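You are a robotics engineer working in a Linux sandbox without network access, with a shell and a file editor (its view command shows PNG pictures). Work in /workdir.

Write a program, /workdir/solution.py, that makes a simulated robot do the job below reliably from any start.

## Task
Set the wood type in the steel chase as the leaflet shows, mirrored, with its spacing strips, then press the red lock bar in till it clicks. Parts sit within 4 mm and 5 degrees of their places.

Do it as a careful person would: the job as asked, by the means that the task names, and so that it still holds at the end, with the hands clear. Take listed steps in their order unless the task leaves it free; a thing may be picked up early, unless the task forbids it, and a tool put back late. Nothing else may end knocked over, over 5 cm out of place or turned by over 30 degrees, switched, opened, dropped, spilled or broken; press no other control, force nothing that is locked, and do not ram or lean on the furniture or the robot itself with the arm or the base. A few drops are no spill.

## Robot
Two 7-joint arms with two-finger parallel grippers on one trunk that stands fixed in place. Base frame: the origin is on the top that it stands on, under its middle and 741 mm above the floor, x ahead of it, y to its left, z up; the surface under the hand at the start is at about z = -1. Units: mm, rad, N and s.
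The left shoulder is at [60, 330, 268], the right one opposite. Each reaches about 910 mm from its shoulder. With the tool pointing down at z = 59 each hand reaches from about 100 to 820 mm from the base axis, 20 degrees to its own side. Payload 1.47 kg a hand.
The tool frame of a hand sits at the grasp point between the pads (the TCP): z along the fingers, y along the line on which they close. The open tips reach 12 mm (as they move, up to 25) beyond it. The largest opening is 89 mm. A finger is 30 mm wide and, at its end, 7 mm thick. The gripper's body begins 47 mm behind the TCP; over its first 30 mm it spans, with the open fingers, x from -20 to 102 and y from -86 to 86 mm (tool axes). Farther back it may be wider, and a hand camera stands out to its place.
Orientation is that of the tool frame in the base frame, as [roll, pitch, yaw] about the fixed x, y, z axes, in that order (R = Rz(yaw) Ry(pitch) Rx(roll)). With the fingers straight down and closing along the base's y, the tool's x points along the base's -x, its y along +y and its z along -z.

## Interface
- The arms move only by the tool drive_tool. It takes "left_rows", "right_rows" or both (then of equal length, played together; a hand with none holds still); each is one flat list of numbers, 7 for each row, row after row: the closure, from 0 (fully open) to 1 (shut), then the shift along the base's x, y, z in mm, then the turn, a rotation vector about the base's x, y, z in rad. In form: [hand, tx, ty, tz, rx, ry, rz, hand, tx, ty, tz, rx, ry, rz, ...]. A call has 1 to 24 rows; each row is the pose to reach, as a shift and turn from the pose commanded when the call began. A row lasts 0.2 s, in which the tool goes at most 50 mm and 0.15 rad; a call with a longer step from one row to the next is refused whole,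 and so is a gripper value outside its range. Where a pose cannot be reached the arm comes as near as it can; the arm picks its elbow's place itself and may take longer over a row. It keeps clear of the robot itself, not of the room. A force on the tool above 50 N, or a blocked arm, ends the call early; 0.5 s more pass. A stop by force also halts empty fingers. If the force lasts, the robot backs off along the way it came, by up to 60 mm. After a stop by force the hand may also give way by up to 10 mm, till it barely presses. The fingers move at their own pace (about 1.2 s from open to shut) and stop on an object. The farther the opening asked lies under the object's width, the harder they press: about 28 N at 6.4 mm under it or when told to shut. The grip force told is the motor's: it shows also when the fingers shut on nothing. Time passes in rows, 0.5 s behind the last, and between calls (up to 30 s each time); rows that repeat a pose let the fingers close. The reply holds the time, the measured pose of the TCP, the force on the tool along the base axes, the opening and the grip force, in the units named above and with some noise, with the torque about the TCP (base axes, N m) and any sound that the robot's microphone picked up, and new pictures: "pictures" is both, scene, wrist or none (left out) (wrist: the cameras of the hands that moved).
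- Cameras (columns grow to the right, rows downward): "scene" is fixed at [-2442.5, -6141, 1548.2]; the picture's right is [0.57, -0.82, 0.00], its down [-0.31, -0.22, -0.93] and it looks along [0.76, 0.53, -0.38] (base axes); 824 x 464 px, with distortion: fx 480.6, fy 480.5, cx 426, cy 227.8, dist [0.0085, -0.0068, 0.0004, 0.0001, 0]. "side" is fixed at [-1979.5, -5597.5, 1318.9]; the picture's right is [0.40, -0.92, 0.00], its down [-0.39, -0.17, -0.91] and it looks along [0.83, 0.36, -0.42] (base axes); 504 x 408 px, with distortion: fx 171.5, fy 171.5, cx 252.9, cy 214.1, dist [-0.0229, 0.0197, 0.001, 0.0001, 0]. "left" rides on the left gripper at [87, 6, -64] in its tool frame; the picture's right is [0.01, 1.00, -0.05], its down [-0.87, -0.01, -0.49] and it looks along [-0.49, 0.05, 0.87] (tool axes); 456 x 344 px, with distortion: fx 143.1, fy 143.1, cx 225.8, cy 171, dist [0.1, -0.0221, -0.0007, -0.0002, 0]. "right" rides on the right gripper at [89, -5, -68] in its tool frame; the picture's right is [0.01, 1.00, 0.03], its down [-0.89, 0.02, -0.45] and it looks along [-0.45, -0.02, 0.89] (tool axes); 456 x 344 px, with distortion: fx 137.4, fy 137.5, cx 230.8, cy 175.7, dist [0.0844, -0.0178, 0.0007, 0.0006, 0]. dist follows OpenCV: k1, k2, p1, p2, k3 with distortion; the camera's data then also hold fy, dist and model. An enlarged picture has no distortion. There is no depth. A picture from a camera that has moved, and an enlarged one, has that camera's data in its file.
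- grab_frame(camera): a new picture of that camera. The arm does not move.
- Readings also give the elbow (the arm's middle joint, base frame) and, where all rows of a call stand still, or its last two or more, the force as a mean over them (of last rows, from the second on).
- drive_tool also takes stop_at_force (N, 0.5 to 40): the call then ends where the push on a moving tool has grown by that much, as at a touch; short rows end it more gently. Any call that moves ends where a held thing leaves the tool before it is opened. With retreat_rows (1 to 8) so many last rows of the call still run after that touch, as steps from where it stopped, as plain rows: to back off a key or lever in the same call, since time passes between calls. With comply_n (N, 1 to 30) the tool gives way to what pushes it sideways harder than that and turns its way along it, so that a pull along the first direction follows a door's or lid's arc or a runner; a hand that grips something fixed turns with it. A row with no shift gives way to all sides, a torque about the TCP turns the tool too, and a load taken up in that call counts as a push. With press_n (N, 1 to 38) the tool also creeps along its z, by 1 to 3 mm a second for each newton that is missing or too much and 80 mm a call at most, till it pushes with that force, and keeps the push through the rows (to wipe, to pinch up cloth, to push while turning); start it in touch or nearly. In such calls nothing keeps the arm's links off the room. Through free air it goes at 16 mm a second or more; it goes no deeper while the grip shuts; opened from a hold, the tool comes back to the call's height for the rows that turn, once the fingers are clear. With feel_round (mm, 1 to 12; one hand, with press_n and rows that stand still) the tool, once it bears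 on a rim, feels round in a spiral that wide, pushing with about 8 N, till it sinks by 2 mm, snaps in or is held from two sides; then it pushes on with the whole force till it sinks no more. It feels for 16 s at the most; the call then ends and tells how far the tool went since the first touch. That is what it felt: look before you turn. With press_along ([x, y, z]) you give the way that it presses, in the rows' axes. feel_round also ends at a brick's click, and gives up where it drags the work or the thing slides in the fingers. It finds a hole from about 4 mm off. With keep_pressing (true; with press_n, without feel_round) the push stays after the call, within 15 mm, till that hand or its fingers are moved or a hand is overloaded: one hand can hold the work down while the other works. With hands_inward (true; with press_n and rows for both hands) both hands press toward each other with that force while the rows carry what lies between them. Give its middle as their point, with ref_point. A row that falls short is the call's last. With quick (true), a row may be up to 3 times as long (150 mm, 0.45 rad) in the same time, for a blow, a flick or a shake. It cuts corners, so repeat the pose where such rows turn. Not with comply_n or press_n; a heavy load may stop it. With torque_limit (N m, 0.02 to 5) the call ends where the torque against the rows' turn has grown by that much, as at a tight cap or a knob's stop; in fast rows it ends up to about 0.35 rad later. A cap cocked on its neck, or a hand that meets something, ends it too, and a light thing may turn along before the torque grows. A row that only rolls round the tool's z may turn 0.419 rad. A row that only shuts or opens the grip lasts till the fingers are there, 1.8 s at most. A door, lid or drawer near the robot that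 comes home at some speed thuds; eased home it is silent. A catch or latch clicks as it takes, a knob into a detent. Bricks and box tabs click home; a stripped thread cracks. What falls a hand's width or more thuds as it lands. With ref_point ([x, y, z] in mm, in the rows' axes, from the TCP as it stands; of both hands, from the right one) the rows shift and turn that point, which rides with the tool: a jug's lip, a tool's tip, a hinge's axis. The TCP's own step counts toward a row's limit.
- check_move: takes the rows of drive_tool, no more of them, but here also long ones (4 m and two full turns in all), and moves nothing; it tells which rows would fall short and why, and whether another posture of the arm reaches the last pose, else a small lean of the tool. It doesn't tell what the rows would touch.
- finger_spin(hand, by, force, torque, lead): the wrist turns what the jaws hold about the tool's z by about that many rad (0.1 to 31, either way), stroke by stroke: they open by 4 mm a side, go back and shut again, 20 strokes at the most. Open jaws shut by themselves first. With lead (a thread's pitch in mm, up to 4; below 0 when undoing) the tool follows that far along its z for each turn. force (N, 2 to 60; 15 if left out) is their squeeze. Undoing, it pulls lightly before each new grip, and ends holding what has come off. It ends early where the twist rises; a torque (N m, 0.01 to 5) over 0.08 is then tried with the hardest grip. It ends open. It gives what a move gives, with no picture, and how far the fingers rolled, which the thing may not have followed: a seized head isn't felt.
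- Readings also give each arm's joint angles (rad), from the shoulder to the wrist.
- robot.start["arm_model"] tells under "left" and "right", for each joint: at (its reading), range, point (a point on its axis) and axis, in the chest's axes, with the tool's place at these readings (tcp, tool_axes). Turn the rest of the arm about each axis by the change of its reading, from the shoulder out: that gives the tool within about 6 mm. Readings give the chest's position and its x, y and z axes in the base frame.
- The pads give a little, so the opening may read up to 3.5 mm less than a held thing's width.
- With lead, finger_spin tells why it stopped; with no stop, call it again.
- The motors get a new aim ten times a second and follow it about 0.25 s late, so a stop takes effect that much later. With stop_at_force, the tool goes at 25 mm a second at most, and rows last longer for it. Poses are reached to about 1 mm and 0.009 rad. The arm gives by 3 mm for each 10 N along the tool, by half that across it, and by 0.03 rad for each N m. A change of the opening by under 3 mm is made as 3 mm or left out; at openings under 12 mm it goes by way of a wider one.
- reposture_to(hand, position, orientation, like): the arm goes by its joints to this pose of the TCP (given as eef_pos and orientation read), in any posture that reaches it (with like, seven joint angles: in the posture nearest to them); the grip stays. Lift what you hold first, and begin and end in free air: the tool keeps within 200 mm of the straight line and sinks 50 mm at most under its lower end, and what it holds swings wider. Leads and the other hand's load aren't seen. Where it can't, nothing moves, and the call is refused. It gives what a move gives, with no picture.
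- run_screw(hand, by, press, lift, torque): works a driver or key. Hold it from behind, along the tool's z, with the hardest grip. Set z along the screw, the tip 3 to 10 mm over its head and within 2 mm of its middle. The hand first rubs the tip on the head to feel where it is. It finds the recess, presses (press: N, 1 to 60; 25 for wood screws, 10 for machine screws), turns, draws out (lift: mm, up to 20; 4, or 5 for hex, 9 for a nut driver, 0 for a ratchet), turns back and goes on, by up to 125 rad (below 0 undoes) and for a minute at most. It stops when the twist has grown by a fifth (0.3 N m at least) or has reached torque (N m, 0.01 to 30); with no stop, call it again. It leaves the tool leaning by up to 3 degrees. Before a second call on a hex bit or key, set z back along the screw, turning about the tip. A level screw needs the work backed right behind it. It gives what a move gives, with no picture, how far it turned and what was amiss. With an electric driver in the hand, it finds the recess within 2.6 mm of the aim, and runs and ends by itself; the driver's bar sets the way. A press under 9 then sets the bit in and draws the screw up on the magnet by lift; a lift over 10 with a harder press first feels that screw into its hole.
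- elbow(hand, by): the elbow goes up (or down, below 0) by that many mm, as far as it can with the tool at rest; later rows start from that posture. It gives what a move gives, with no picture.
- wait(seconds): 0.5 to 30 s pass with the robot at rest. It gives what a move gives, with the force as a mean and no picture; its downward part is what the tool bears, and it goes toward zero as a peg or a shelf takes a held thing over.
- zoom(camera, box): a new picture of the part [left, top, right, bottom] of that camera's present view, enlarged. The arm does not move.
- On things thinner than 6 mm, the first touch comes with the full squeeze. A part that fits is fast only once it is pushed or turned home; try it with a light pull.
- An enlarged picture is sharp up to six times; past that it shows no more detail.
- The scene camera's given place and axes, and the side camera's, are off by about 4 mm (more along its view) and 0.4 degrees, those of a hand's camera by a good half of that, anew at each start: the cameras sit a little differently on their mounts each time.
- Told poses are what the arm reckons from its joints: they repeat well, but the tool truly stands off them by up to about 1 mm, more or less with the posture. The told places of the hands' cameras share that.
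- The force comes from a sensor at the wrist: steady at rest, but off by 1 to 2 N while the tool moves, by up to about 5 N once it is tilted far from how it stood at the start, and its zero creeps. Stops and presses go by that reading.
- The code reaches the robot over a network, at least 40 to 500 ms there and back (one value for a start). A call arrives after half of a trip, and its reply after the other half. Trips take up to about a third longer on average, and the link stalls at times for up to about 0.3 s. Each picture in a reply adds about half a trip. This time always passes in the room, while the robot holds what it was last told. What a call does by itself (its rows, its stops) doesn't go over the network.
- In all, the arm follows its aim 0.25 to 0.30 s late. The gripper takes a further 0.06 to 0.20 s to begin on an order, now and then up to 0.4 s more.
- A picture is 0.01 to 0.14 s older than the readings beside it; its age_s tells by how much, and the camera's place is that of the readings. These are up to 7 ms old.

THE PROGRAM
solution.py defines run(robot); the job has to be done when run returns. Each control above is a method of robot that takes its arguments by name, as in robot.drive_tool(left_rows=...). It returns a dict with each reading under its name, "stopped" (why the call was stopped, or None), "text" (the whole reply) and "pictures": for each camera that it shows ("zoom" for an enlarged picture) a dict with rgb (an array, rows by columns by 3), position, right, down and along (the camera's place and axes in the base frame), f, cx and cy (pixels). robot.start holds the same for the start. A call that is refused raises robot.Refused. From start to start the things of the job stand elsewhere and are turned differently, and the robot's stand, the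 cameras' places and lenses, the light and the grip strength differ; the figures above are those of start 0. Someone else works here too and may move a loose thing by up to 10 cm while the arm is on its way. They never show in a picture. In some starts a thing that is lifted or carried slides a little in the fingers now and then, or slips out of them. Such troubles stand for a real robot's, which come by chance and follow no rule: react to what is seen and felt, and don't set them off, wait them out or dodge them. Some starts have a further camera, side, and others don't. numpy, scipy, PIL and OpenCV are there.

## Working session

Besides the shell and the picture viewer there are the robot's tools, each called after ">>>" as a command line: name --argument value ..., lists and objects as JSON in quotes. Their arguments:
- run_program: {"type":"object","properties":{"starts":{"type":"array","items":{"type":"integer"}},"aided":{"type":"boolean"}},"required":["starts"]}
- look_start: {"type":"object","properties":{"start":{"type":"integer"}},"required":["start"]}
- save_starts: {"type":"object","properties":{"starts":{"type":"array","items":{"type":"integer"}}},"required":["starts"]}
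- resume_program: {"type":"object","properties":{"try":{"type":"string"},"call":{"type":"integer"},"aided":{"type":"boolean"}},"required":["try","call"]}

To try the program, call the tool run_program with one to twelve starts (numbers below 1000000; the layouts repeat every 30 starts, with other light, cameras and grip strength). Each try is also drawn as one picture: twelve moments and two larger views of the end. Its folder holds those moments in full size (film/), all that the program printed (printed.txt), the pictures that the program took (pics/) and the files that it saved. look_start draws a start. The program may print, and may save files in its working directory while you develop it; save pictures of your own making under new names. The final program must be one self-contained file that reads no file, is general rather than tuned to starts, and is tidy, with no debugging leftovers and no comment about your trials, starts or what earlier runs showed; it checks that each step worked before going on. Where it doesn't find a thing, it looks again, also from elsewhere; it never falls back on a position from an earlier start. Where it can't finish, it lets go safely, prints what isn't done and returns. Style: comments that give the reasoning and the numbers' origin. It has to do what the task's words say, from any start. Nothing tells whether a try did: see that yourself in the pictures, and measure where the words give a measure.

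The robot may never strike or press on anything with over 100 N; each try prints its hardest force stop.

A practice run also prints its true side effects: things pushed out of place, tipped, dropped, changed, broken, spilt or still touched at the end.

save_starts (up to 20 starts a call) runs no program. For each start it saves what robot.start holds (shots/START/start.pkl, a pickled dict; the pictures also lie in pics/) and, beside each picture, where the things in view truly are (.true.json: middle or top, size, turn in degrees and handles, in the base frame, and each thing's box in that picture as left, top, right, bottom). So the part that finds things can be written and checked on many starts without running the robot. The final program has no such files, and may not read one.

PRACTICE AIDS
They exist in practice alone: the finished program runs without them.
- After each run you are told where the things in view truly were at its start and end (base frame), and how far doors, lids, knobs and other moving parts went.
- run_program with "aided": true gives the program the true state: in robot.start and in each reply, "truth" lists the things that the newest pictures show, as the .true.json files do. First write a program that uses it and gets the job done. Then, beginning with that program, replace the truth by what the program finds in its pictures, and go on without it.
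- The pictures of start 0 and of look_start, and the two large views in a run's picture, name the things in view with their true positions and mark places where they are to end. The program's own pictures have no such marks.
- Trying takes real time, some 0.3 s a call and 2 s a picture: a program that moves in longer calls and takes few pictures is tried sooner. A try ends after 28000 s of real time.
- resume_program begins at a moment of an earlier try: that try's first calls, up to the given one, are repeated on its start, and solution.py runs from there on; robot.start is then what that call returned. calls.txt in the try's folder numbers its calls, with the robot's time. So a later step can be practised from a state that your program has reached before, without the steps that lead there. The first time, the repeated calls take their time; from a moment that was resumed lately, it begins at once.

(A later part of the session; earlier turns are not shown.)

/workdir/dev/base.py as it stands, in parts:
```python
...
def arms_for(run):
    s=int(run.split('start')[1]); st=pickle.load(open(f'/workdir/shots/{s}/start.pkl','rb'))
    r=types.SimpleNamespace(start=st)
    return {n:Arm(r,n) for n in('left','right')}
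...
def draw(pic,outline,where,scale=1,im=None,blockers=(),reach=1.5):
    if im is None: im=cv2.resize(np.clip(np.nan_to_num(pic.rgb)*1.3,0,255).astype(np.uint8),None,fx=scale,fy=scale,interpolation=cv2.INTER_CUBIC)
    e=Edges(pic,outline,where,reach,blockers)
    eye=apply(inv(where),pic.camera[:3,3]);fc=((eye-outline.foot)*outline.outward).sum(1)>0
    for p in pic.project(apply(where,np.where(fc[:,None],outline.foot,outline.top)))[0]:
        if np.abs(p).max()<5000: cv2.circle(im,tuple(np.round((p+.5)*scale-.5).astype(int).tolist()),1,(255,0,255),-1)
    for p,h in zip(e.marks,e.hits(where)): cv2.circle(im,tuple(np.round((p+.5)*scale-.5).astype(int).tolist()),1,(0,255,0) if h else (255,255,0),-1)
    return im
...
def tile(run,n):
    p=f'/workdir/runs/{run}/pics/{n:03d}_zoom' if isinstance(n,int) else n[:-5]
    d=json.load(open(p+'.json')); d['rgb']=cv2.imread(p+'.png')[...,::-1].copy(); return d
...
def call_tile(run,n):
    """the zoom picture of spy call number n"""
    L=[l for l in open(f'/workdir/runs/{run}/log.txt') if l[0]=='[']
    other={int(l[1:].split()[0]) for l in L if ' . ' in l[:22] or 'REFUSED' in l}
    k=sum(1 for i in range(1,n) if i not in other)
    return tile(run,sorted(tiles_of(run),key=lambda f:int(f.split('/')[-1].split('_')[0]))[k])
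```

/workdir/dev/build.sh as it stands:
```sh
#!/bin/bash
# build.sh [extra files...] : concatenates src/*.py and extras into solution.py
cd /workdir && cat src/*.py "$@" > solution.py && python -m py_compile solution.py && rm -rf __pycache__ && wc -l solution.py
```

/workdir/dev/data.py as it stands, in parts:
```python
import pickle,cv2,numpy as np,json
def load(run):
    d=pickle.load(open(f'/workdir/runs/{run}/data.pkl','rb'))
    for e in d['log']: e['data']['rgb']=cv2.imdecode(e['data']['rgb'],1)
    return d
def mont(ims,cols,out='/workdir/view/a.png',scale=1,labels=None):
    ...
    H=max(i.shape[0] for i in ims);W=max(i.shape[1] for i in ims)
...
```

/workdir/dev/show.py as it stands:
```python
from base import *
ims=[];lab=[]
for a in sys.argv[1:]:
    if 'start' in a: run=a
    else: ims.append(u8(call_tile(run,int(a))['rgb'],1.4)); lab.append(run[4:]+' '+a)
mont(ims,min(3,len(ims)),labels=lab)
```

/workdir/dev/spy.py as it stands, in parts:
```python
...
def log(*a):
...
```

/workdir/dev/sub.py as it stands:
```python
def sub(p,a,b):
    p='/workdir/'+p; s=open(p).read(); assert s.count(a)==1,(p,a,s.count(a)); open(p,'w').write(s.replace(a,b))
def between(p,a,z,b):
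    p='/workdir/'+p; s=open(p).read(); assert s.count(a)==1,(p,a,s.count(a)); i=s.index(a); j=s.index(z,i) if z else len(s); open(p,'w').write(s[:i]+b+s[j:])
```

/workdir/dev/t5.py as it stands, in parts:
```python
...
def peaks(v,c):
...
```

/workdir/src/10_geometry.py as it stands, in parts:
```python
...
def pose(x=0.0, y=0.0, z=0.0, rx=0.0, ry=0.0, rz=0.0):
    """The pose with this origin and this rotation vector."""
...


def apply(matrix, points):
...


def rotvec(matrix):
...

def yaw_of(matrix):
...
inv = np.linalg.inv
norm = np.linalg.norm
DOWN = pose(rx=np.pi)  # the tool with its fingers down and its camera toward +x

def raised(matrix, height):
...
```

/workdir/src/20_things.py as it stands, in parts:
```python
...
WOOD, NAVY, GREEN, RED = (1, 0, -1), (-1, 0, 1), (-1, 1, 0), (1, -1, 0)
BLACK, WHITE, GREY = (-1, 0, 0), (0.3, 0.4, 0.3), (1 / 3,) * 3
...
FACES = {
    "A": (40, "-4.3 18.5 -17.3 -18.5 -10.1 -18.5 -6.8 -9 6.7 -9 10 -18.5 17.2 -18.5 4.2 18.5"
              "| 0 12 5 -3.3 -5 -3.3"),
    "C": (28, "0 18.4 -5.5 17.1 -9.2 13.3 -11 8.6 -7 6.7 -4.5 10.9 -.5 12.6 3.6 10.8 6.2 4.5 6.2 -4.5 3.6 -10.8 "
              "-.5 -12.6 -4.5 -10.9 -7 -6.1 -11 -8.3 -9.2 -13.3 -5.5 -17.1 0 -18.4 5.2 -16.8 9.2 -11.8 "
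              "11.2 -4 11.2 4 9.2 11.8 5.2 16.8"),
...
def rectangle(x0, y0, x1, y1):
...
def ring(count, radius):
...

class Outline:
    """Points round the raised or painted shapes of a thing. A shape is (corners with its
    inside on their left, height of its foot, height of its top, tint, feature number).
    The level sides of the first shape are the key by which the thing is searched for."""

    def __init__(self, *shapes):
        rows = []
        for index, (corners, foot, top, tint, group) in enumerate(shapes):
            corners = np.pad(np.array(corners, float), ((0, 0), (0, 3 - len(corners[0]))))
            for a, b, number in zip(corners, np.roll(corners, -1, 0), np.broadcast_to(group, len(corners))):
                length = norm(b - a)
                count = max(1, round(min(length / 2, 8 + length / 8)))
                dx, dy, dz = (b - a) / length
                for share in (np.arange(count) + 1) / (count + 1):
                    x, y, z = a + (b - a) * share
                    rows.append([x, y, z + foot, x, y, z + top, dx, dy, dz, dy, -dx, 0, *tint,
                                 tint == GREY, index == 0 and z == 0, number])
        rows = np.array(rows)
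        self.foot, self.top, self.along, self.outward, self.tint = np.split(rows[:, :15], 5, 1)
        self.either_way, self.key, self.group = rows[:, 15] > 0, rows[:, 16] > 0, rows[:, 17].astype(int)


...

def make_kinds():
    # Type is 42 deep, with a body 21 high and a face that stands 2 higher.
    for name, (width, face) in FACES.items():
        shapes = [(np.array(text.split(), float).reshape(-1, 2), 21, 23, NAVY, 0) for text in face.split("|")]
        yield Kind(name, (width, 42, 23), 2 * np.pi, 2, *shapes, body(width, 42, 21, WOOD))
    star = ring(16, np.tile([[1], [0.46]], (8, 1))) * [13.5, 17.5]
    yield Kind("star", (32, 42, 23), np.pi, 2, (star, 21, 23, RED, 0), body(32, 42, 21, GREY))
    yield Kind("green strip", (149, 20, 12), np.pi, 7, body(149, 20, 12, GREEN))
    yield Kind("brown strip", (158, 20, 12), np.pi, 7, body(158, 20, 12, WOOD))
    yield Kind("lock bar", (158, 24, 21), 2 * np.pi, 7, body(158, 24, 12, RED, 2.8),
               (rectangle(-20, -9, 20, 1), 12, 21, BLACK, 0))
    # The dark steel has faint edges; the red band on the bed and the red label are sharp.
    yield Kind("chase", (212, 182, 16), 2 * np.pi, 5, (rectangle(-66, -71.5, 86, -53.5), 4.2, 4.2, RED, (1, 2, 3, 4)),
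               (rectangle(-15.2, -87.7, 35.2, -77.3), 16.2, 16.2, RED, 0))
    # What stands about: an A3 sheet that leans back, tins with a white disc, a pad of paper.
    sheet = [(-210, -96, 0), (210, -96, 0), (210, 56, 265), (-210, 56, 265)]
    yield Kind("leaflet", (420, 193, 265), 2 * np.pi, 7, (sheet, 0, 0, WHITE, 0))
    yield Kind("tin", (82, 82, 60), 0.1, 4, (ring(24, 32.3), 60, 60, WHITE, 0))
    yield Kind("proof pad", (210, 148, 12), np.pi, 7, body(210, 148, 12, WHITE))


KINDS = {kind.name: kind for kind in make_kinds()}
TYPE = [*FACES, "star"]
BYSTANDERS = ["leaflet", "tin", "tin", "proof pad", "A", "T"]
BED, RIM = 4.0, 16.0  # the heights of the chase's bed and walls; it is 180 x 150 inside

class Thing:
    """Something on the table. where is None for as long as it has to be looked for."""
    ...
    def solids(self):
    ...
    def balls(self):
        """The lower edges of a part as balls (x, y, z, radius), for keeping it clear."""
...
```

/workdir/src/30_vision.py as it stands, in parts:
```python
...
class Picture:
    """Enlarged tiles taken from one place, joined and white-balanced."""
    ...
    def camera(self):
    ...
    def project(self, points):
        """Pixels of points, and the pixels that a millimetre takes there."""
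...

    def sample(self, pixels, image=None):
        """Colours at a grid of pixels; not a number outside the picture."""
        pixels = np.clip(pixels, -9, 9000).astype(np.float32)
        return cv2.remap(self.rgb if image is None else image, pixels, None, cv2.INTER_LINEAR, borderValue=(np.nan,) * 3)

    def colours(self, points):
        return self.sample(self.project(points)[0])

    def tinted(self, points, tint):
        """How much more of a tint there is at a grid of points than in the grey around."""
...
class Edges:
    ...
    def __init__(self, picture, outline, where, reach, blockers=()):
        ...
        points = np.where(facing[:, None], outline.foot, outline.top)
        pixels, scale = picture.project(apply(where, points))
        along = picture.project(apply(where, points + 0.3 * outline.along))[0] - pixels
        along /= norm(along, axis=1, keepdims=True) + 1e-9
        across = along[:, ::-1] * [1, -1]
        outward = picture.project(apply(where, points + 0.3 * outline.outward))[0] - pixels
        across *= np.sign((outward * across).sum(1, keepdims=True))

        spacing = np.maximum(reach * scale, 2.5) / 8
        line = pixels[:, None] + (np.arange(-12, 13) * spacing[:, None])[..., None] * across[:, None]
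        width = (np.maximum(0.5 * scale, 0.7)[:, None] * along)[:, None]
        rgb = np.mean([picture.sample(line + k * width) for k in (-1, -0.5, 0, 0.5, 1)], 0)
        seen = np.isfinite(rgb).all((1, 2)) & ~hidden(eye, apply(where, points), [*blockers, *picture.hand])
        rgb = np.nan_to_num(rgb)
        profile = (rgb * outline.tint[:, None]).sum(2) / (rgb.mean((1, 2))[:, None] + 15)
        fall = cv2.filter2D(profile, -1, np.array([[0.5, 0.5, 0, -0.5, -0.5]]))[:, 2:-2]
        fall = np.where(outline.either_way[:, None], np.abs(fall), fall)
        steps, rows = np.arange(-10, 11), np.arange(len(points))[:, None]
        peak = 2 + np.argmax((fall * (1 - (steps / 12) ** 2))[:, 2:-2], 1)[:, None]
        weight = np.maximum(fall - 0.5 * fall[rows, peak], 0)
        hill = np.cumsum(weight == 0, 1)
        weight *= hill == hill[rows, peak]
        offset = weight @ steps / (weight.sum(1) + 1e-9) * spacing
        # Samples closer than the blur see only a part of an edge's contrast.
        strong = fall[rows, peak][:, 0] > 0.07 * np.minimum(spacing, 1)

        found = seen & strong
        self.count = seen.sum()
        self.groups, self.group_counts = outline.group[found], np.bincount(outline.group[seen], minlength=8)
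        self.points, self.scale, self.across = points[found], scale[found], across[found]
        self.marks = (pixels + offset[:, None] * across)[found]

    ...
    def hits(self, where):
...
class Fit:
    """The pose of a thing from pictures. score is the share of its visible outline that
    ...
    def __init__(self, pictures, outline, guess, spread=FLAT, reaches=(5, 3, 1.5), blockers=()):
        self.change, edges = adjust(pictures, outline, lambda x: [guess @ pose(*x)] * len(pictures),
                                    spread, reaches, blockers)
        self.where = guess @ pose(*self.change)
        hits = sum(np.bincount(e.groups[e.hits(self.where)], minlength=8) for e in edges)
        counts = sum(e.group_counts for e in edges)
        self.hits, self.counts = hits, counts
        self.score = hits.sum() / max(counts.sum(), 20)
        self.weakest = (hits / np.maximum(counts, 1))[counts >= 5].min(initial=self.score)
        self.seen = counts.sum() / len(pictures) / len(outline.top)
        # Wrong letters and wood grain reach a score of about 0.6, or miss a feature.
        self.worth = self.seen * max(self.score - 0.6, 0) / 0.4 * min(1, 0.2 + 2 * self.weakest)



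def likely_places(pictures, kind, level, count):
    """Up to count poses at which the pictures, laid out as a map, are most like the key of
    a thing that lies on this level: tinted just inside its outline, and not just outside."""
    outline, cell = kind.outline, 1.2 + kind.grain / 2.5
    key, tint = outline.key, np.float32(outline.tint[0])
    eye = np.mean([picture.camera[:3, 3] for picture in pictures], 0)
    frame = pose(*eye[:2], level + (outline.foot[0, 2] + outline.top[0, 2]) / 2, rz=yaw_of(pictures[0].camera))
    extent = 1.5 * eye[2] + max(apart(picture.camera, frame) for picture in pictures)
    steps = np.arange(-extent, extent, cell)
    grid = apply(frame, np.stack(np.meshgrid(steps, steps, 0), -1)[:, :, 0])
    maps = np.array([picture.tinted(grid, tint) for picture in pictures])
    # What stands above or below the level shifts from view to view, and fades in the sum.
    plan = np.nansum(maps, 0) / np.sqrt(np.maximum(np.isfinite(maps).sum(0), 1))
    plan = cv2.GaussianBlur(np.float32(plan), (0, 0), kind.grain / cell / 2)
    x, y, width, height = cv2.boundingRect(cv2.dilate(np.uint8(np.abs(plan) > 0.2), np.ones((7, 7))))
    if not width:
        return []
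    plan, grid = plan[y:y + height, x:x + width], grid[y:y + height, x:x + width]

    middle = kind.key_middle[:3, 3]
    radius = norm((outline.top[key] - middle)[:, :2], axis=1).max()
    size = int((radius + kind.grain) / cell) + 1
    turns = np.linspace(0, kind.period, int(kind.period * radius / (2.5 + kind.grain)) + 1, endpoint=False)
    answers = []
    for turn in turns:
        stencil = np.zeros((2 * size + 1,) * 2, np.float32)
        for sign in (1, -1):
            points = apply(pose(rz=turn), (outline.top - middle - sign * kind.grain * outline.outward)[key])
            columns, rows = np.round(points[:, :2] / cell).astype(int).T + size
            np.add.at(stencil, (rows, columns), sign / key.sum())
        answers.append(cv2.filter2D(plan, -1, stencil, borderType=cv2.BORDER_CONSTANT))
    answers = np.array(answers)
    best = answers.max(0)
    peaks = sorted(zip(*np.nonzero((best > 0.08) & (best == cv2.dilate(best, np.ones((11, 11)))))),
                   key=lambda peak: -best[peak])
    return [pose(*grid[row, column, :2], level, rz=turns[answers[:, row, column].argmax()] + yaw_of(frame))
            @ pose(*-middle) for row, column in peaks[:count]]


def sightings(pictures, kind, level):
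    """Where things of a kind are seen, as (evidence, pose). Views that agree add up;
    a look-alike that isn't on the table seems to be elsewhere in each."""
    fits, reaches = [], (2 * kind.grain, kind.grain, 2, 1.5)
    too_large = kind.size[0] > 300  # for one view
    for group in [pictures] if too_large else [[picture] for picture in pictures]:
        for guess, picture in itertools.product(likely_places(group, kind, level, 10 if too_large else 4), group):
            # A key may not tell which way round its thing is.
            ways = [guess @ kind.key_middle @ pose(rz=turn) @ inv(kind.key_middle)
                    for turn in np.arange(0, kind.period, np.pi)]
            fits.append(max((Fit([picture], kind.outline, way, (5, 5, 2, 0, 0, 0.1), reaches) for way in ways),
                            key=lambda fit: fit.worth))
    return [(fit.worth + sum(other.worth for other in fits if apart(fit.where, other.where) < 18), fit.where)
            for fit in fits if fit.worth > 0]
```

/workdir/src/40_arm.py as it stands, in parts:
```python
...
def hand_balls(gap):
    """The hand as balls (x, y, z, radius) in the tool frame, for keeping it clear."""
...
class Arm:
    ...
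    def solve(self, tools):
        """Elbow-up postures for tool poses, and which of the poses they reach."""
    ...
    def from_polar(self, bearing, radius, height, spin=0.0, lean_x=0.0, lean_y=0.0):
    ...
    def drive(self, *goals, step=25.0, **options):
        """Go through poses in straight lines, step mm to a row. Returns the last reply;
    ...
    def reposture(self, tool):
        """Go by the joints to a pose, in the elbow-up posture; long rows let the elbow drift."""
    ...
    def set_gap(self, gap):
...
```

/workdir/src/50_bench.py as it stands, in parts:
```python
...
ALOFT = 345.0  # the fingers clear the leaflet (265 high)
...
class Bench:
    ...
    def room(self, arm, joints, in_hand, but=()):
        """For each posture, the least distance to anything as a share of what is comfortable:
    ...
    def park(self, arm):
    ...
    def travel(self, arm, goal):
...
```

```bash
cd /workdir/dev && python show.py 015_start3 451 463 487 015_start7 121 315 015_start2 54 123 229 015_start12 357; ./lg 015_start2 218 247 | head -40
```

```text
[224 425] . drive l 2 [101.4 228.2 68. ] F [-0.2 0.2 1.8] gap 41.5 
[225 425] sight l C [101. 246.86 -8.59] [-0. -2. 3004.] score 0.95 weak 0.29 seen 0.96 err [-0.01 -0.16 -0.09] 0.1deg tilt 0 
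[226 429] . drive l 9 [98.7 229.7 25.8] F [-0.4 0.1 1.7] gap 41.1 
[227 431] . drive l 2 [98.7 230. 25.8] F [-0.4 0.1 2. ] gap 27.9 
[228 433] . drive l 4 [99.2 228.2 67.8] F [3.3 -3.1 0.6] gap 28.6 
[229 433] TROUBLE sight_held the C isn't seen in the fingers
[229 433] TROUBLE pick the C isn't seen in the fingers
[229 433] set_aside left C
[232 437] held C tips [-3.9 -15.06 13.8 ] axis [13.48 -685.27] yaw 728 score 0.72 weak 0.25 seen 0.79 err [-12.92 3.64 6.69] 1.1deg tilt 21
[233 441] . drive l 14 [123. 95.6 35.7] F [0.6 -1.1 2.9] gap 27.9 stopped in row 13: the force
[234 443] . drive l 2 [123.4 96.3 65.6] F [0.3 -0.8 2.8] gap 27.9 
[234 443] search chase 
[238 447] recognised; missing []
[238 447] TROUBLE set_aside something lay where the C was to be laid down
[238 447] set_aside left C
[241 452] held C tips [-2.55 -14.71 13.47] axis [8.08 -689.08] yaw 725 score 0.71 weak 0.63 seen 0.80 err [-13.79 2.38 6.19] 0.8deg tilt 19
[242 456] . drive l 12 [122.8 97.3 34.4] F [0.5 -1.4 3. ] gap 27.9 stopped in row 11: the force
[243 457] . drive l 2 [122. 97.6 65.7] F [0.6 -1. 2.9] gap 27.9 
[243 457] search chase 
[247 462] recognised; missing []
[247 462] TROUBLE set_aside something lay where the C was to be laid down
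[247 462] set_aside left C
```

View /workdir/view/a.png

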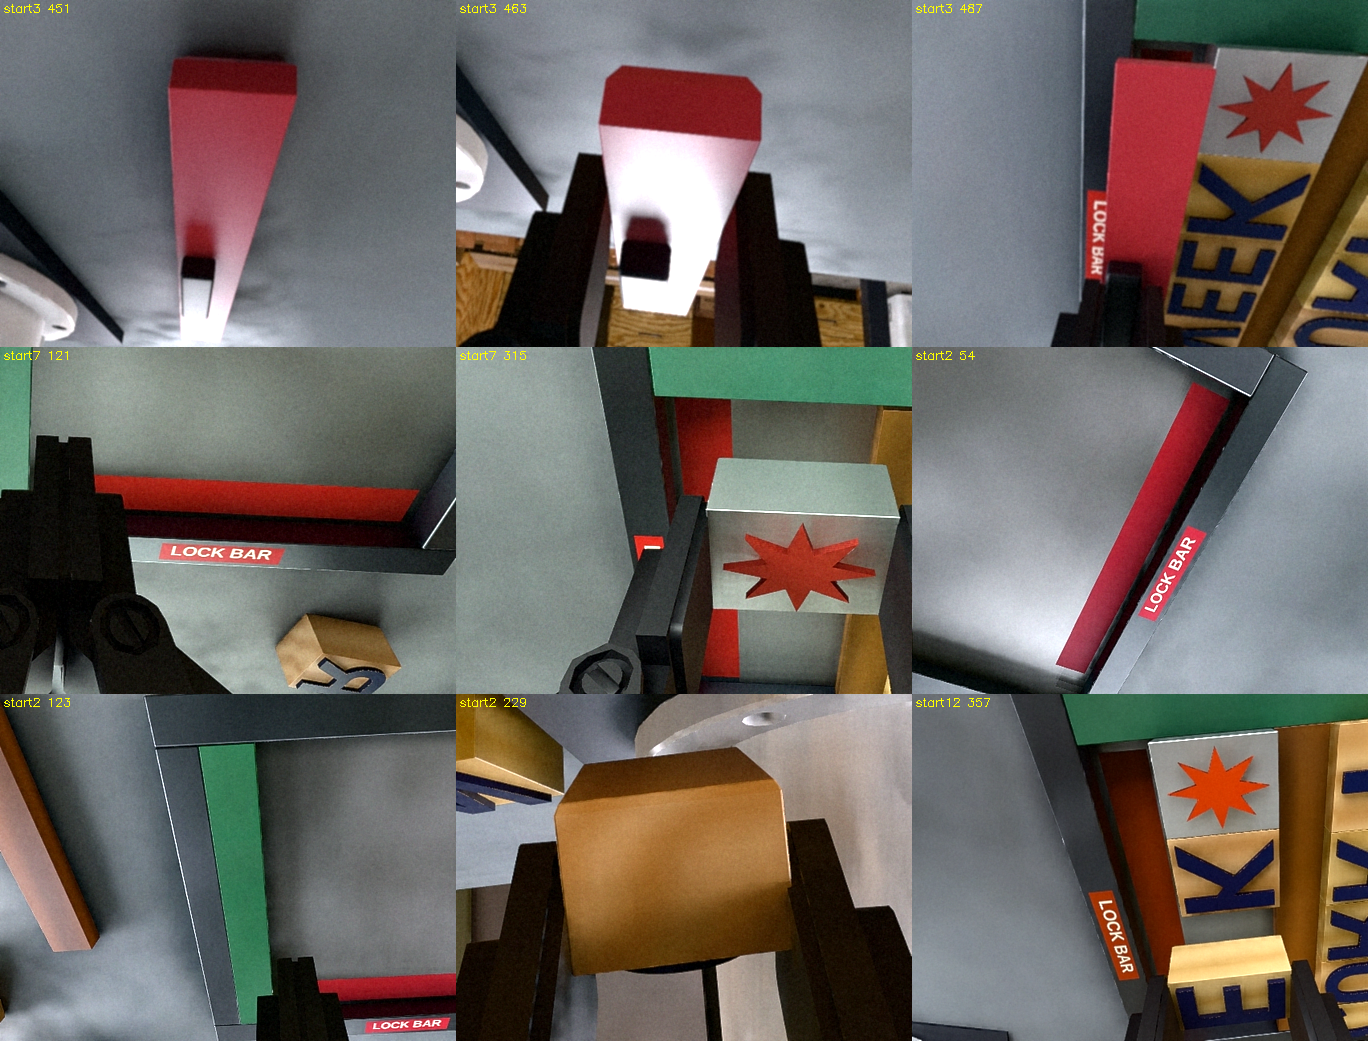

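```bash
cd /workdir/dev && python - <<'EOF'
from sub import *
between('src/20_things.py','class Outline:','def make_kinds','''# An outline is a list of points on edges. Each edge parts two faces, of which the first
# looks outward; feature numbers tell the sides of a body from what is on top of it (0).
OUTLINE = np.dtype([("point", float, 3), ("along", float, 3), ("faces", float, (2, 3)),
                    ("tint", float, 3), ("feature", int)])


def shape(corners, foot, top, tint, features=0):
    """The outline of a raised or painted shape that lies to the left of its sides."""
    corners = np.pad(np.array(corners, float), ((0, 0), (0, 3 - len(corners[0]))))
    rows = []
    for a, b, (low, feature, _) in zip(corners, np.roll(corners, -1, 0), np.broadcast(foot, features, corners[:, 0])):
        length = norm(b - a)
        along = (b - a) / length
        for point in np.linspace(a, b, 2 + max(1, round(min(length / 2, 8 + length / 8))))[1:-1]:
            rows += [(point + z * UP, along, (np.cross(along, UP), side * UP), tint, feature)
                     for z, side in ((top, 1), (low, -1))]
    return np.array(rows, OUTLINE)


def body(width, depth, height, tint, foot=0.0):
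    """The outline of a block, with its upright edges."""
    corners = rectangle(-width / 2, -depth / 2, width / 2, depth / 2)
    uprights = [((x, y, z), UP, ((np.sign(x), 0, 0), (0, np.sign(y), 0)), tint, 5)
                for x, y in corners for z in np.arange(4, height - 1, 2.5)]
    return np.r_[shape(corners, foot, height, tint, (1, 2, 3, 4)), np.array(uprights, OUTLINE)]


def moved(outline, where):
    outline = outline.copy()
    outline["point"] = apply(where, outline["point"])
    for field in ("along", "faces"):
        outline[field] = outline[field] @ where[:3, :3].T
    return outline


def silhouette(outline, eye):
    """The part of an outline that shows from an eye, given in the same frame: the edges
    with just one face toward it, unless they are seen too much from their end or side."""
    view = eye - outline["point"]
    view /= norm(view, axis=1, keepdims=True)
    facing = np.einsum("nij,nj->ni", outline["faces"], view) > 0
    return outline[(facing[:, 0] != facing[:, 1]) & (np.abs((outline["along"] * view).sum(1)) < 0.9)
                   & ((outline["feature"] > 0) | (view[:, 2] > 0.3))]


class Kind:
    """A sort of thing. It looks the same after a turn by period. It is searched for by its
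    key, the level top edges of its first shape, which is about twice grain wide."""

    def __init__(self, name, size, period, grain, first, *others):
        self.name, self.size, self.period, self.grain = name, np.array(size, float), period, grain
        self.first, self.outline = first, np.concatenate([first, *others])
        self.key = first[(first["faces"][:, 1, 2] > 0) & (first["point"][:, 2] == first["point"][0, 2])]
        self.key_middle = pose(*self.key["point"][:, :2].mean(0), first["point"][:2, 2].mean())
        self.middle = pose(z=size[2] / 2)


''')
between('src/20_things.py','def make_kinds','KINDS = ','''def make_kinds():
    # Type is 42 deep, with a body 21 high and a face that stands 2 higher.
    for name, (width, face) in FACES.items():
        face = np.concatenate([shape(np.array(text.split(), float).reshape(-1, 2), 21, 23, NAVY)
                               for text in face.split("|")])
        yield Kind(name, (width, 42, 23), 2 * np.pi, 2, face, body(width, 42, 21, WOOD))
    star = ring(16, np.tile([[1], [0.46]], (8, 1))) * [13.5, 17.5]
    yield Kind("star", (32, 42, 23), np.pi, 2, shape(star, 21, 23, RED), body(32, 42, 21, GREY))
    yield Kind("green strip", (149, 20, 12), np.pi, 7, body(149, 20, 12, GREEN))
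    yield Kind("brown strip", (158, 20, 12), np.pi, 7, body(158, 20, 12, WOOD))
    # The lock bar's long lower edges are chamfered, and its handle stands off the middle.
    yield Kind("lock bar", (158, 24, 21), 2 * np.pi, 7, body(158, 24, 12, RED, (2.8, 0, 2.8, 0)),
               shape(rectangle(-20, -9, 20, 1), 12, 21, BLACK))
    # The dark steel has faint edges; the red band on the bed and the red label are sharp.
    yield Kind("chase", (212, 182, 16), 2 * np.pi, 5,
               shape(rectangle(-66, -71.5, 86, -53.5), 4.2, 4.2, RED, (1, 2, 3, 4)),
               shape(rectangle(-15.2, -87.7, 35.2, -77.3), 16.2, 16.2, RED))
    # What stands about: an A3 sheet that leans back, tins with a white disc, a pad of paper.
    sheet = [(-210, -96, 0), (210, -96, 0), (210, 56, 265), (-210, 56, 265)]
    yield Kind("leaflet", (420, 193, 265), 2 * np.pi, 7, shape(sheet, 0, 0, WHITE, 1))
    yield Kind("tin", (82, 82, 60), 0.1, 4, shape(ring(24, 32.3), 60, 60, WHITE))
    yield Kind("proof pad", (210, 148, 12), np.pi, 7, body(210, 148, 12, WHITE))


''')
sub('src/10_geometry.py',"DOWN = pose","UP = np.array([0.0, 0.0, 1.0])\nDOWN = pose")
between('src/30_vision.py','    def colours(self','        spacing = np.maximum','''    def tinted(self, pixels, tint):
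        """How much more of a tint there is at a grid of pixels than in the grey around."""
        light = self.sample(pixels, self.light)
        return np.clip((self.sample(pixels) @ np.float32(tint) - light * sum(tint)) / (light + 15), -0.5, 0.5)


class Edges:
    """Where a picture shows the outline of a thing that lies near a guessed pose."""

    def __init__(self, picture, outline, where, reach, blockers=()):
        self.picture = picture
        eye = picture.camera[:3, 3]
        outline = silhouette(outline, apply(inv(where), eye))
        points = outline["point"]
        pixels, scale, along, across = picture.trace(outline, where)

''')
sub('src/30_vision.py','    def sample(self','''    def trace(self, outline, where):
        """An outline's pixels and scales, and its directions along and outward."""
        pixels, scale = self.project(apply(where, outline["point"]))
        along, outward = (self.project(apply(where, outline["point"] + 0.3 * way))[0] - pixels
                          for way in (outline["along"], outline["faces"][:, 0]))
        along /= norm(along, axis=1, keepdims=True) + 1e-9
        across = along[:, ::-1] * [1, -1]
        return pixels, scale, along, across * np.sign((outward * across).sum(1, keepdims=True))

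    def sample(self''')
between('src/30_vision.py','        profile = (rgb * outline.tint','        steps, rows =','''        profile = (rgb * outline["tint"][:, None]).sum(2) / (rgb.mean((1, 2))[:, None] + 15)
        fall = cv2.filter2D(profile, -1, np.array([[0.5, 0.5, 0, -0.5, -0.5]]))[:, 2:-2]
        fall = np.where((outline["tint"] == GREY).all(1, keepdims=True), np.abs(fall), fall)
''')
between('src/30_vision.py','        self.count = seen.sum()','        self.points,','''        self.seen = seen.mean()
        self.features, self.counts = outline["feature"][found], np.bincount(outline["feature"][seen], minlength=6)
''')
between('src/30_vision.py','        hits = sum(np.bincount','        self.hits,','''        hits = sum(np.bincount(e.features[e.hits(self.where)], minlength=6) for e in edges)
        counts = sum(e.counts for e in edges)
''')
sub('src/30_vision.py',"self.weakest = (hits / np.maximum(counts, 1))[counts >= 5].min(initial=self.score)","self.weakest = (hits / np.maximum(counts, 1))[:5][counts[:5] >= 5].min(initial=self.score)")
sub('src/30_vision.py',"self.seen = counts.sum() / len(pictures) / len(outline.top)","self.seen = np.mean([e.seen for e in edges])")
between('src/30_vision.py','    outline, cell = kind.outline, 1.2','    extent = ','''    key, cell = moved(kind.key, inv(kind.key_middle)), 1.2 + kind.grain / 2.5
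    eye = np.mean([picture.camera[:3, 3] for picture in pictures], 0)
    frame = pose(*eye[:2], level + kind.key_middle[2, 3], rz=yaw_of(pictures[0].camera))
''')
sub('src/30_vision.py',"picture.tinted(grid, tint)",'picture.tinted(picture.project(grid)[0], key["tint"][0])')
between('src/30_vision.py','    middle = kind.key_middle[:3, 3]','    size = int(','''    radius = norm(key["point"], axis=1).max()
''')
sub('src/30_vision.py',"(outline.top - middle - sign * kind.grain * outline.outward)[key])",'key["point"] - sign * kind.grain * key["faces"][:, 0])')
sub('src/30_vision.py',"sign / key.sum()","sign / len(key)")
between('src/30_vision.py',"    return [pose(*grid[row, column, :2], level","\n\ndef sightings",'''    return [pose(*grid[row, column], rz=turns[answers[:, row, column].argmax()] + yaw_of(frame))
            @ inv(kind.key_middle) for row, column in peaks[:count]]
''')
between('dev/base.py',"    eye=apply(inv(where)","        if np.abs(p)","    for p in pic.project(apply(where,silhouette(outline,apply(inv(where),pic.camera[:3,3]))['point']))[0]:\n")
EOF
cat >> base.py <<'EOF'
import re
def nums(s): return [float(x) for x in re.findall(r'-?\d+\.?\d*',s)]
def logged_pic(run,n):
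    A=arms_for(run);last={};arm=None
    for l in open(f'/workdir/runs/{run}/log.txt'):
        if l[0]!='[' or int(l[1:].split()[0])>=n: break
        b=l[11:].split()
        if b[0]=='CAL': v=nums(l[11:]); A[b[1]].mount_error=pose(*v[1:4],*np.array(v[4:7])/1000)
        if b[0]=='.': arm=A['left' if b[2]=='l' else 'right']; arm.gap=float(b[b.index('gap')+1])
        if b[0]=='sight': v=nums(l[l.index('[',11):]); last[l[11:l.index('[',11)].strip()[8:]]=pose(*v[:3],*np.array(v[3:6])/1000)
    return Picture([call_tile(run,n)],arm),last
EOF
cat > t15.py <<'EOF'
from base import *
ims=[]
for run,n,name,g in [('015_start7',121,'chase',None),('015_start2',54,'chase',pose(288,72,-9,rz=np.radians(-92))),('015_start12',357,'chase',None),('015_start2',123,'green strip',0)]:
    p,last=logged_pic(run,n); c=Thing('chase'); c.where=last.get('chase',g)
    w=c.where if name=='chase' else c.where@pose(-80,0,4,rz=np.pi/2)
    f=Fit([p],KINDS[name].outline,w,(5,5,1,.003,.003,.1),(5,3,1.5,1),c.solids())
    print(f.score,f.hits,f.counts,f.change)
    ims.append(draw(p,KINDS[name].outline,f.where,1.5,blockers=c.solids(),reach=3))
mont(ims,2)
EOF
python t15.py
```

```text
0.55 [0 4 0 7 0 0] [0 4 0 7 0 0] [ 0.    0.45  0.01 -0.    0.    0.  ]
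0.0 [0 0 0 0 0 0] [0 0 0 0 0 0] [0. 0. 0. 0. 0. 0.]
0.7551020408163265 [28 19  1 17  9  0] [38 19  5 27  9  0] [-3.39  0.3   0.75 -0.   -0.    0.  ]
1.0 [ 0  0  0 15  5  0] [ 0  0  0 15  5  0] [ 0.56 -0.09 -0.03  0.   -0.    0.  ]
```

View /workdir/view/a.png

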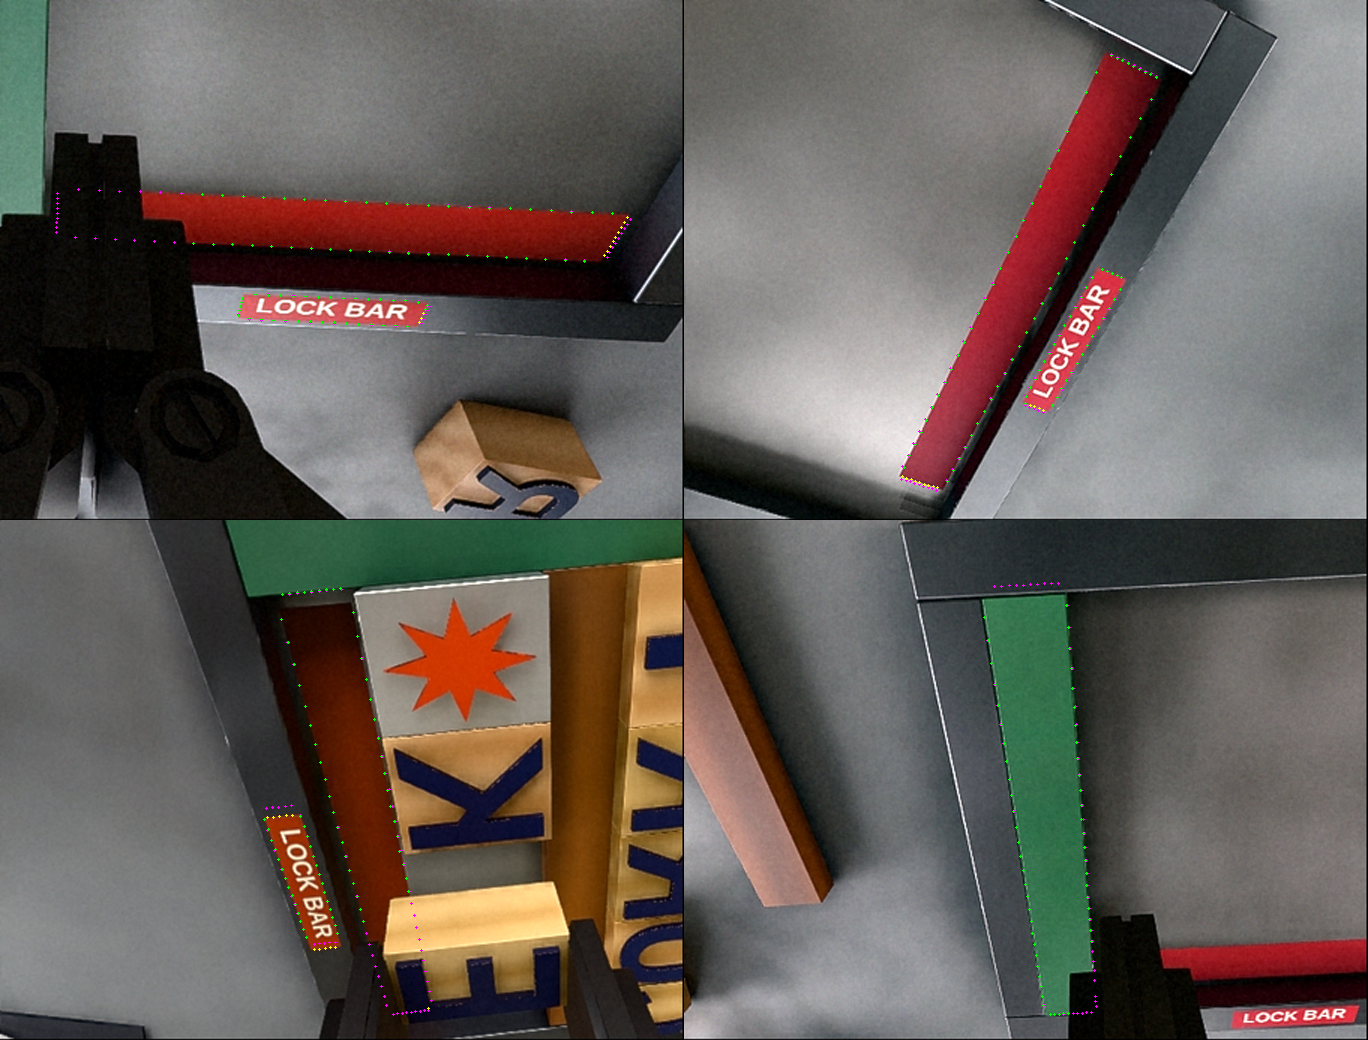

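```bash
cd /workdir && ls runs/015_start3/film/ && python - <<'EOF'
import sys; sys.path.insert(0,'dev')
from data import *
import glob
F=sorted(glob.glob('runs/013_start3/film/*'));G=sorted(glob.glob('runs/015_start3/film/*'))
mont([cv2.imread(f)[...,::-1] for f in (F[1],F[5],G[8],G[9])],2,scale=.8)
EOF
```

```text
00_0s.png
01_36s.png
02_63s.png
03_133s.png
04_189s.png
05_235s.png
06_327s.png
07_407s.png
08_563s.png
09_774s.png
10_860s.png
11_960s.png
```

View /workdir/view/a.png

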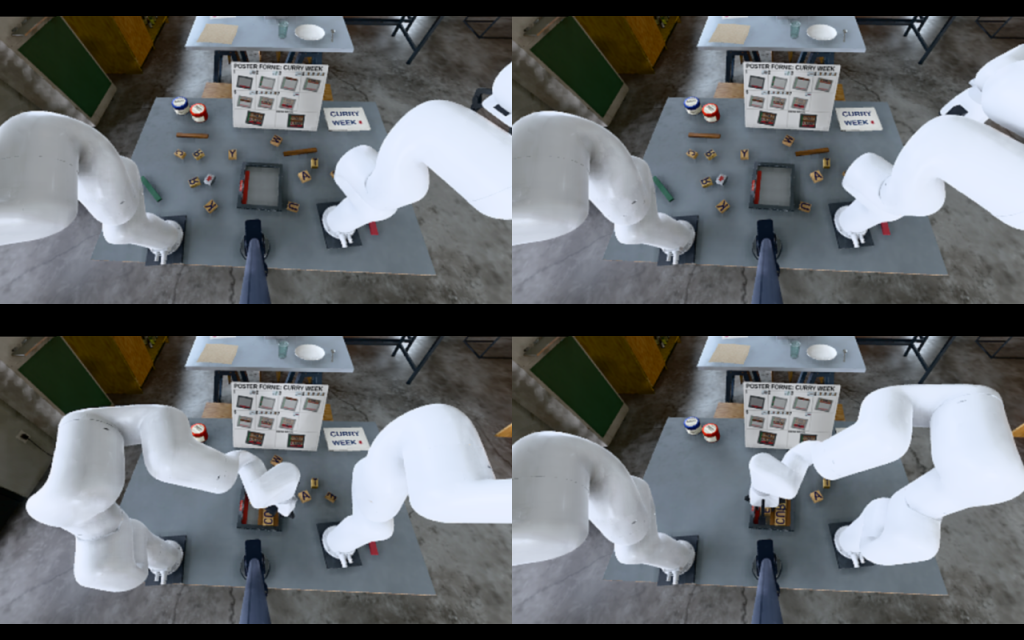

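```bash
cd /workdir/dev && cat > e2.py <<'EOF'


def run(robot):
    B=Bench(robot); out=open('log.txt','w')
    for arm in B.arms: arm.drive(raised(arm.aim, max(ALOFT - arm.aim[2, 3], 0)), step=45)
    for arm in sorted(B.arms, key=lambda arm: -arm.side * arm.aim[1, 3]): B.park(arm)
    for a in B.arms:
        a.set_gap(40)
        for r in (480,560,620,660,700):
            B.travel(a,a.from_polar(-a.side*1.05,r,70,-a.side*1.57))
            last=None
            for b in np.arange(1.11,1.6,0.04):
                t=a.from_polar(-a.side*b,r,70,-a.side*1.57)
                try: a.reposture(t); last=b
                except robot.Refused:
                    rows=[]
                    for k in range(1,13):
                        u=a.from_polar(-a.side*(b-0.04+k*0.02),r,70,-a.side*1.57); rows+=[a.closure,*(u[:3,3]-a.aim[:3,3]),*rotvec(u@inv(a.aim))]
                    txt=robot.check_move(**{a.name+'_rows':rows})['text']
                    print(a.name,r,round(b,2),t[:2,3].round(),'room',B.room(a,a.solve(t)[0],hand_balls(40)).round(2),txt[txt.find('(row'):][:90],file=out,flush=True); break
EOF
./build.sh dev/e2.py
```

```text
1297 solution.py
```

>>> run_program --starts '[7]' --aided true

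```text
start 7: the program ran to its end; ended at 117 s after 112 calls; force stops 0; side effects: none; picture: runs/016_start7/film.png
truly, at the start (base frame, mm): steel chase middle [308.0, 168.0, 6.0], turned -104.0 degrees; green spacing strip middle [282.0, 631.0, 4.0], turned -117.0 degrees; brown spacing strip middle [476.0, 356.0, 4.0], turned -117.0 degrees; brown spacing strip middle [507.0, -138.0, 4.0], turned -27.0 degrees; wood letter c middle [265.0, 412.0, 10.0], turned 129.0 degrees; wood letter u middle [497.0, 232.0, 10.0], turned 3.0 degrees; wood letter r middle [373.0, -266.0, 10.0], turned 164.0 degrees; wood letter y middle [226.0, 331.0, 10.0], turned 154.0 degrees; wood letter w middle [432.0, 548.0, 10.0], turned -83.0 degrees; wood letter e middle [472.0, 78.0, 10.0], turned 153.0 degrees; wood letter e middle [476.0, -31.0, 10.0], turned -19.0 degrees; star block middle [328.0, 320.0, 10.0], turned 175.0 degrees; lock bar middle [203.0, -316.0, 9.0], turned 130.0 degrees; leaflet middle [649.0, 92.0, 131.0], turned -100.0 degrees; wood letter a middle [255.0, -103.0, 10.0], turned -68.0 degrees; wood letter t middle [335.0, -210.0, 10.0], turned -42.0 degrees
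truly, at the end (base frame, mm): steel chase middle [308.0, 168.0, 6.0], turned -104.0 degrees; green spacing strip middle [282.0, 631.0, 4.0], turned -117.0 degrees; brown spacing strip middle [476.0, 356.0, 4.0], turned -117.0 degrees; brown spacing strip middle [507.0, -138.0, 4.0], turned -27.0 degrees; wood letter c middle [265.0, 412.0, 10.0], turned 129.0 degrees; wood letter u middle [497.0, 232.0, 10.0], turned 3.0 degrees; wood letter r middle [129.0, 121.0, 10.0], turned 154.0 degrees; wood letter r middle [373.0, -266.0, 10.0], turned 164.0 degrees; wood letter y middle [226.0, 331.0, 10.0], turned 154.0 degrees; wood letter w middle [432.0, 548.0, 10.0], turned -83.0 degrees; wood letter e middle [472.0, 78.0, 10.0], turned 153.0 degrees; wood letter e middle [476.0, -31.0, 10.0], turned -19.0 degrees; star block middle [328.0, 320.0, 10.0], turned 175.0 degrees; lock bar middle [203.0, -316.0, 9.0], turned 130.0 degrees
```

```bash
cd /workdir && cat runs/016_start7/log.txt | cut -c1-200
```

```text
left 560 1.39 [ 161. -221.] room [1.16] (row 1: the arm would meet the other arm; short by 6.0 mm and 0.017 rad; no clear posture 
left 620 1.31 [ 220. -269.] room [0.34] (row 2: the arm would meet the other arm; short by 9.0 mm and 0.017 rad; no clear posture 
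left 660 1.31 [ 230. -308.] room [0.42] (row 2: the arm would meet the other arm; short by 11.0 mm and 0.017 rad; no clear posture
left 700 1.31 [ 240. -346.] room [1.65] (row 2: the arm would meet the other arm; short by 6.0 mm and 0.0 rad; no clear posture re
right 560 1.39 [161. 221.] room [0.68] (row 1: the arm would meet the other arm; short by 6.0 mm and 0.017 rad; no clear posture 
right 620 1.31 [220. 269.] room [0.27] (row 2: the arm would meet the other arm; short by 9.0 mm and 0.017 rad; no clear posture 
right 660 1.31 [230. 308.] room [0.] (row 2: the arm would meet the other arm; short by 12.0 mm and 0.017 rad; no clear posture
right 700 1.31 [240. 346.] room [-0.51] (row 2: the arm would meet the other arm; short by 6.0 mm and 0.0 rad; no clear posture re
```

```bash
cd /workdir/dev && python - <<'EOF'
from base import *
A=arms_for('015_start7');a=A['left'];o=A['right']
def rep(t,tag):
    c,r=a.balls(a.solve(t)[0],hand_balls(30));d=norm(c[0,:,:2]-o.shoulder[:2],axis=1)-r;i=np.argsort(d)[:3]
    print(tag,t[:2,3],[(int(k),int(d[k]),int(c[0,k,2])) for k in i])
for r,b in((480,1.59),(560,1.35),(560,1.37),(620,1.29),(620,1.31),(660,1.29),(660,1.31),(700,1.29),(700,1.31)): rep(a.from_polar(-b,r,70,-1.57),(r,b))
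for y in (130,-50): rep(pose(203,-316,68,rz=np.radians(y))@DOWN,y)
for y in (130,-50): rep(pose(225,-343,68,rz=np.radians(y))@DOWN,y)
EOF
./lg 015_start3 | grep -B4 -m1 REFUSED | head; ./lg 015_start3 | grep -E 'grip |sight . E' | tail -22 | cut -c1-100
```

```text
(480, 1.59) [  50.78 -149.91] [(19, 116, 119), (17, 123, 141), (18, 128, 189)]
(560, 1.35) [ 182.64 -216.41] [(10, 75, 156), (11, 107, 184), (18, 122, 189)]
(560, 1.37) [ 171.69 -218.75] [(10, 71, 156), (11, 100, 184), (18, 112, 189)]
(620, 1.29) [ 231.81 -265.72] [(10, 68, 156), (11, 113, 184), (9, 138, 316)]
(620, 1.31) [ 219.87 -269.03] [(10, 57, 156), (11, 101, 184), (16, 129, 324)]
(660, 1.29) [ 242.9  -304.15] [(10, 71, 156), (11, 115, 184), (9, 124, 316)]
(660, 1.31) [ 230.18 -307.68] [(10, 58, 156), (11, 102, 184), (9, 113, 316)]
(700, 1.29) [ 253.98 -342.58] [(10, 89, 156), (9, 118, 316), (11, 128, 184)]
(700, 1.31) [ 240.5  -346.33] [(10, 76, 156), (9, 105, 316), (11, 115, 184)]
130 [ 203. -316.] [(9, 89, 314), (17, 91, 139), (19, 91, 117)]
-50 [ 203. -316.] [(9, 89, 314), (38, 91, 139), (40, 91, 117)]
130 [ 225. -343.] [(9, 93, 314), (10, 96, 154), (17, 116, 139)]
-50 [ 225. -343.] [(9, 93, 314), (38, 116, 139), (13, 117, 184)]
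[302 552] . drive l 2 [253.3 -347.9 25.2] F [-0.5 0.4 0.1] gap 36.1 
[303 553] . drive l 4 [253.2 -347.6 67.1] F [-0.3 0.4 -0.1] gap 36.1 
[303 553] pick E
[303 553] grip left tilt 0.0 width 42 [4.5 0. 37.39]
[304 553] REFUSED reposture_to [253.24 -353.5 71.31] it found no way there; nothing moved
[330 595] grip left tilt 0.0 width 24.0 [0. -0. 30.96]
[338 607] grip left tilt 0.0 width 42 [4.5 0. 37.39]
[349 622] grip left tilt 0.0 width 42 [4.5 -0. 37.39]
[361 641] grip left tilt 0.15 width 24.0 [-0. 3.73 32.92]
[364 650] sight l E [250.38 -350.31 -8.42] [4. -1. -782.] score 0.96 weak 0.55 seen 0.91 err [0.35 0
[382 682] grip left tilt 0.0 width 42 [4.5 0. 37.39]
[385 690] sight l E [174.4 -200.05 -8.81] [-5. 2. 791.] score 1.00 weak 1.00 seen 1.00 err [0.4 0.01
[397 713] sight l E [236.69 -15.5 -4.19] [2. 4. 2980.] score 0.73 weak 0.00 seen 1.00 err [-0.29 0.5
[397 713] grip right tilt 0.0 width 24.0 [0. -0. 30.96]
[404 729] sight r E [311.87 -516.12 -9.09] [1. 0. 878.] score 1.00 weak 1.00 seen 1.00 err [-0.13 -0
[413 747] grip right tilt 0.0 width 42 [4.5 0. 37.39]
[416 752] sight r E [299.69 -450.63 -9.1 ] [4. 1. -1.] score 1.00 weak 1.00 seen 1.00 err [-0.3 0.32
[429 773] sight r E [213.04 -11.99 -4.95] [-1. -2. 2983.] score 0.72 weak 0.00 seen 1.00 err [0.03 -
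[429 773] grip right tilt 0.0 width 42 [-0. -0. 37.39]
[444 802] grip right tilt -0.6 width 24.0 [-14.1 0. 32.07]
[449 810] TROUBLE pick there is no room for this grip on the lock bar
[449 810] grip right tilt 0.6 width 24.0 [14.1 0. 32.07]
[455 821] grip right tilt -0.45 width 24.0 [-45.86 0. 32. ]
[457 828] TROUBLE pick there is no room for this grip on the lock bar
[457 828] grip right tilt 0.45 width 24.0 [45.86 0. 32. ]
[472 860] grip right tilt 0.0 width 10 [0. -4. 39.77]
[477 868] grip right tilt 0.0 width 10 [-0. -4. 39.77]
```

```bash
cd /workdir/dev && cat > mis.py <<'EOF'
import sys,re,glob
for pat in sys.argv[1:]:
  for f in sorted(glob.glob(f'/workdir/runs/{pat}*/log.txt')):
    out=[]
    for l in open(f):
        if 'MISFIT' in l:
            v=[float(x) for x in re.findall(r'-?\d+\.?\d*',l[l.index('MISFIT'):])]
            if max(abs(v[0]),abs(v[1]))<10: out.append(f"{l[11:].split()[2][0]}{v[0]:+.1f}{v[1]:+.1f}")
    print(f.split('/')[3],*out)
EOF
python mis.py 015; python show.py 015_start3 397 429 015_start7 450 015_start3 476
```

```text
015_start12 g-0.5+0.9 b-0.2-0.6 Y+0.1-0.3 R+0.6-0.4 R+0.2-0.3 U+0.8-0.3 C-0.7-0.0 b+3.0-1.8 b-1.2-0.8 s+0.5-0.1 K+0.6-0.1
015_start2 b-1.2-0.1 Y+0.6-0.2 R+0.5-0.8 R+0.4-0.6 U-0.5-0.4
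015_start3 g-0.4+1.5 b-0.2-0.3 Y-0.5-0.3 R+0.9-0.8 R-0.2+0.1 U+0.9-0.4 C+0.2-0.6 b-0.7+0.6 s+0.1-0.3 K+1.0-0.2 E+1.2+0.1 E+1.1-0.2 W-0.6+0.3
015_start7 b+0.6-0.2 Y-0.0-0.8 R+0.3-0.4 R+0.8-0.3 U+0.6-0.2 C+0.1-0.1 b+0.6-1.3 s+0.7-0.1 K+0.6-0.2 E-0.2-0.2 E-0.3-0.4 W-0.2+0.2
```

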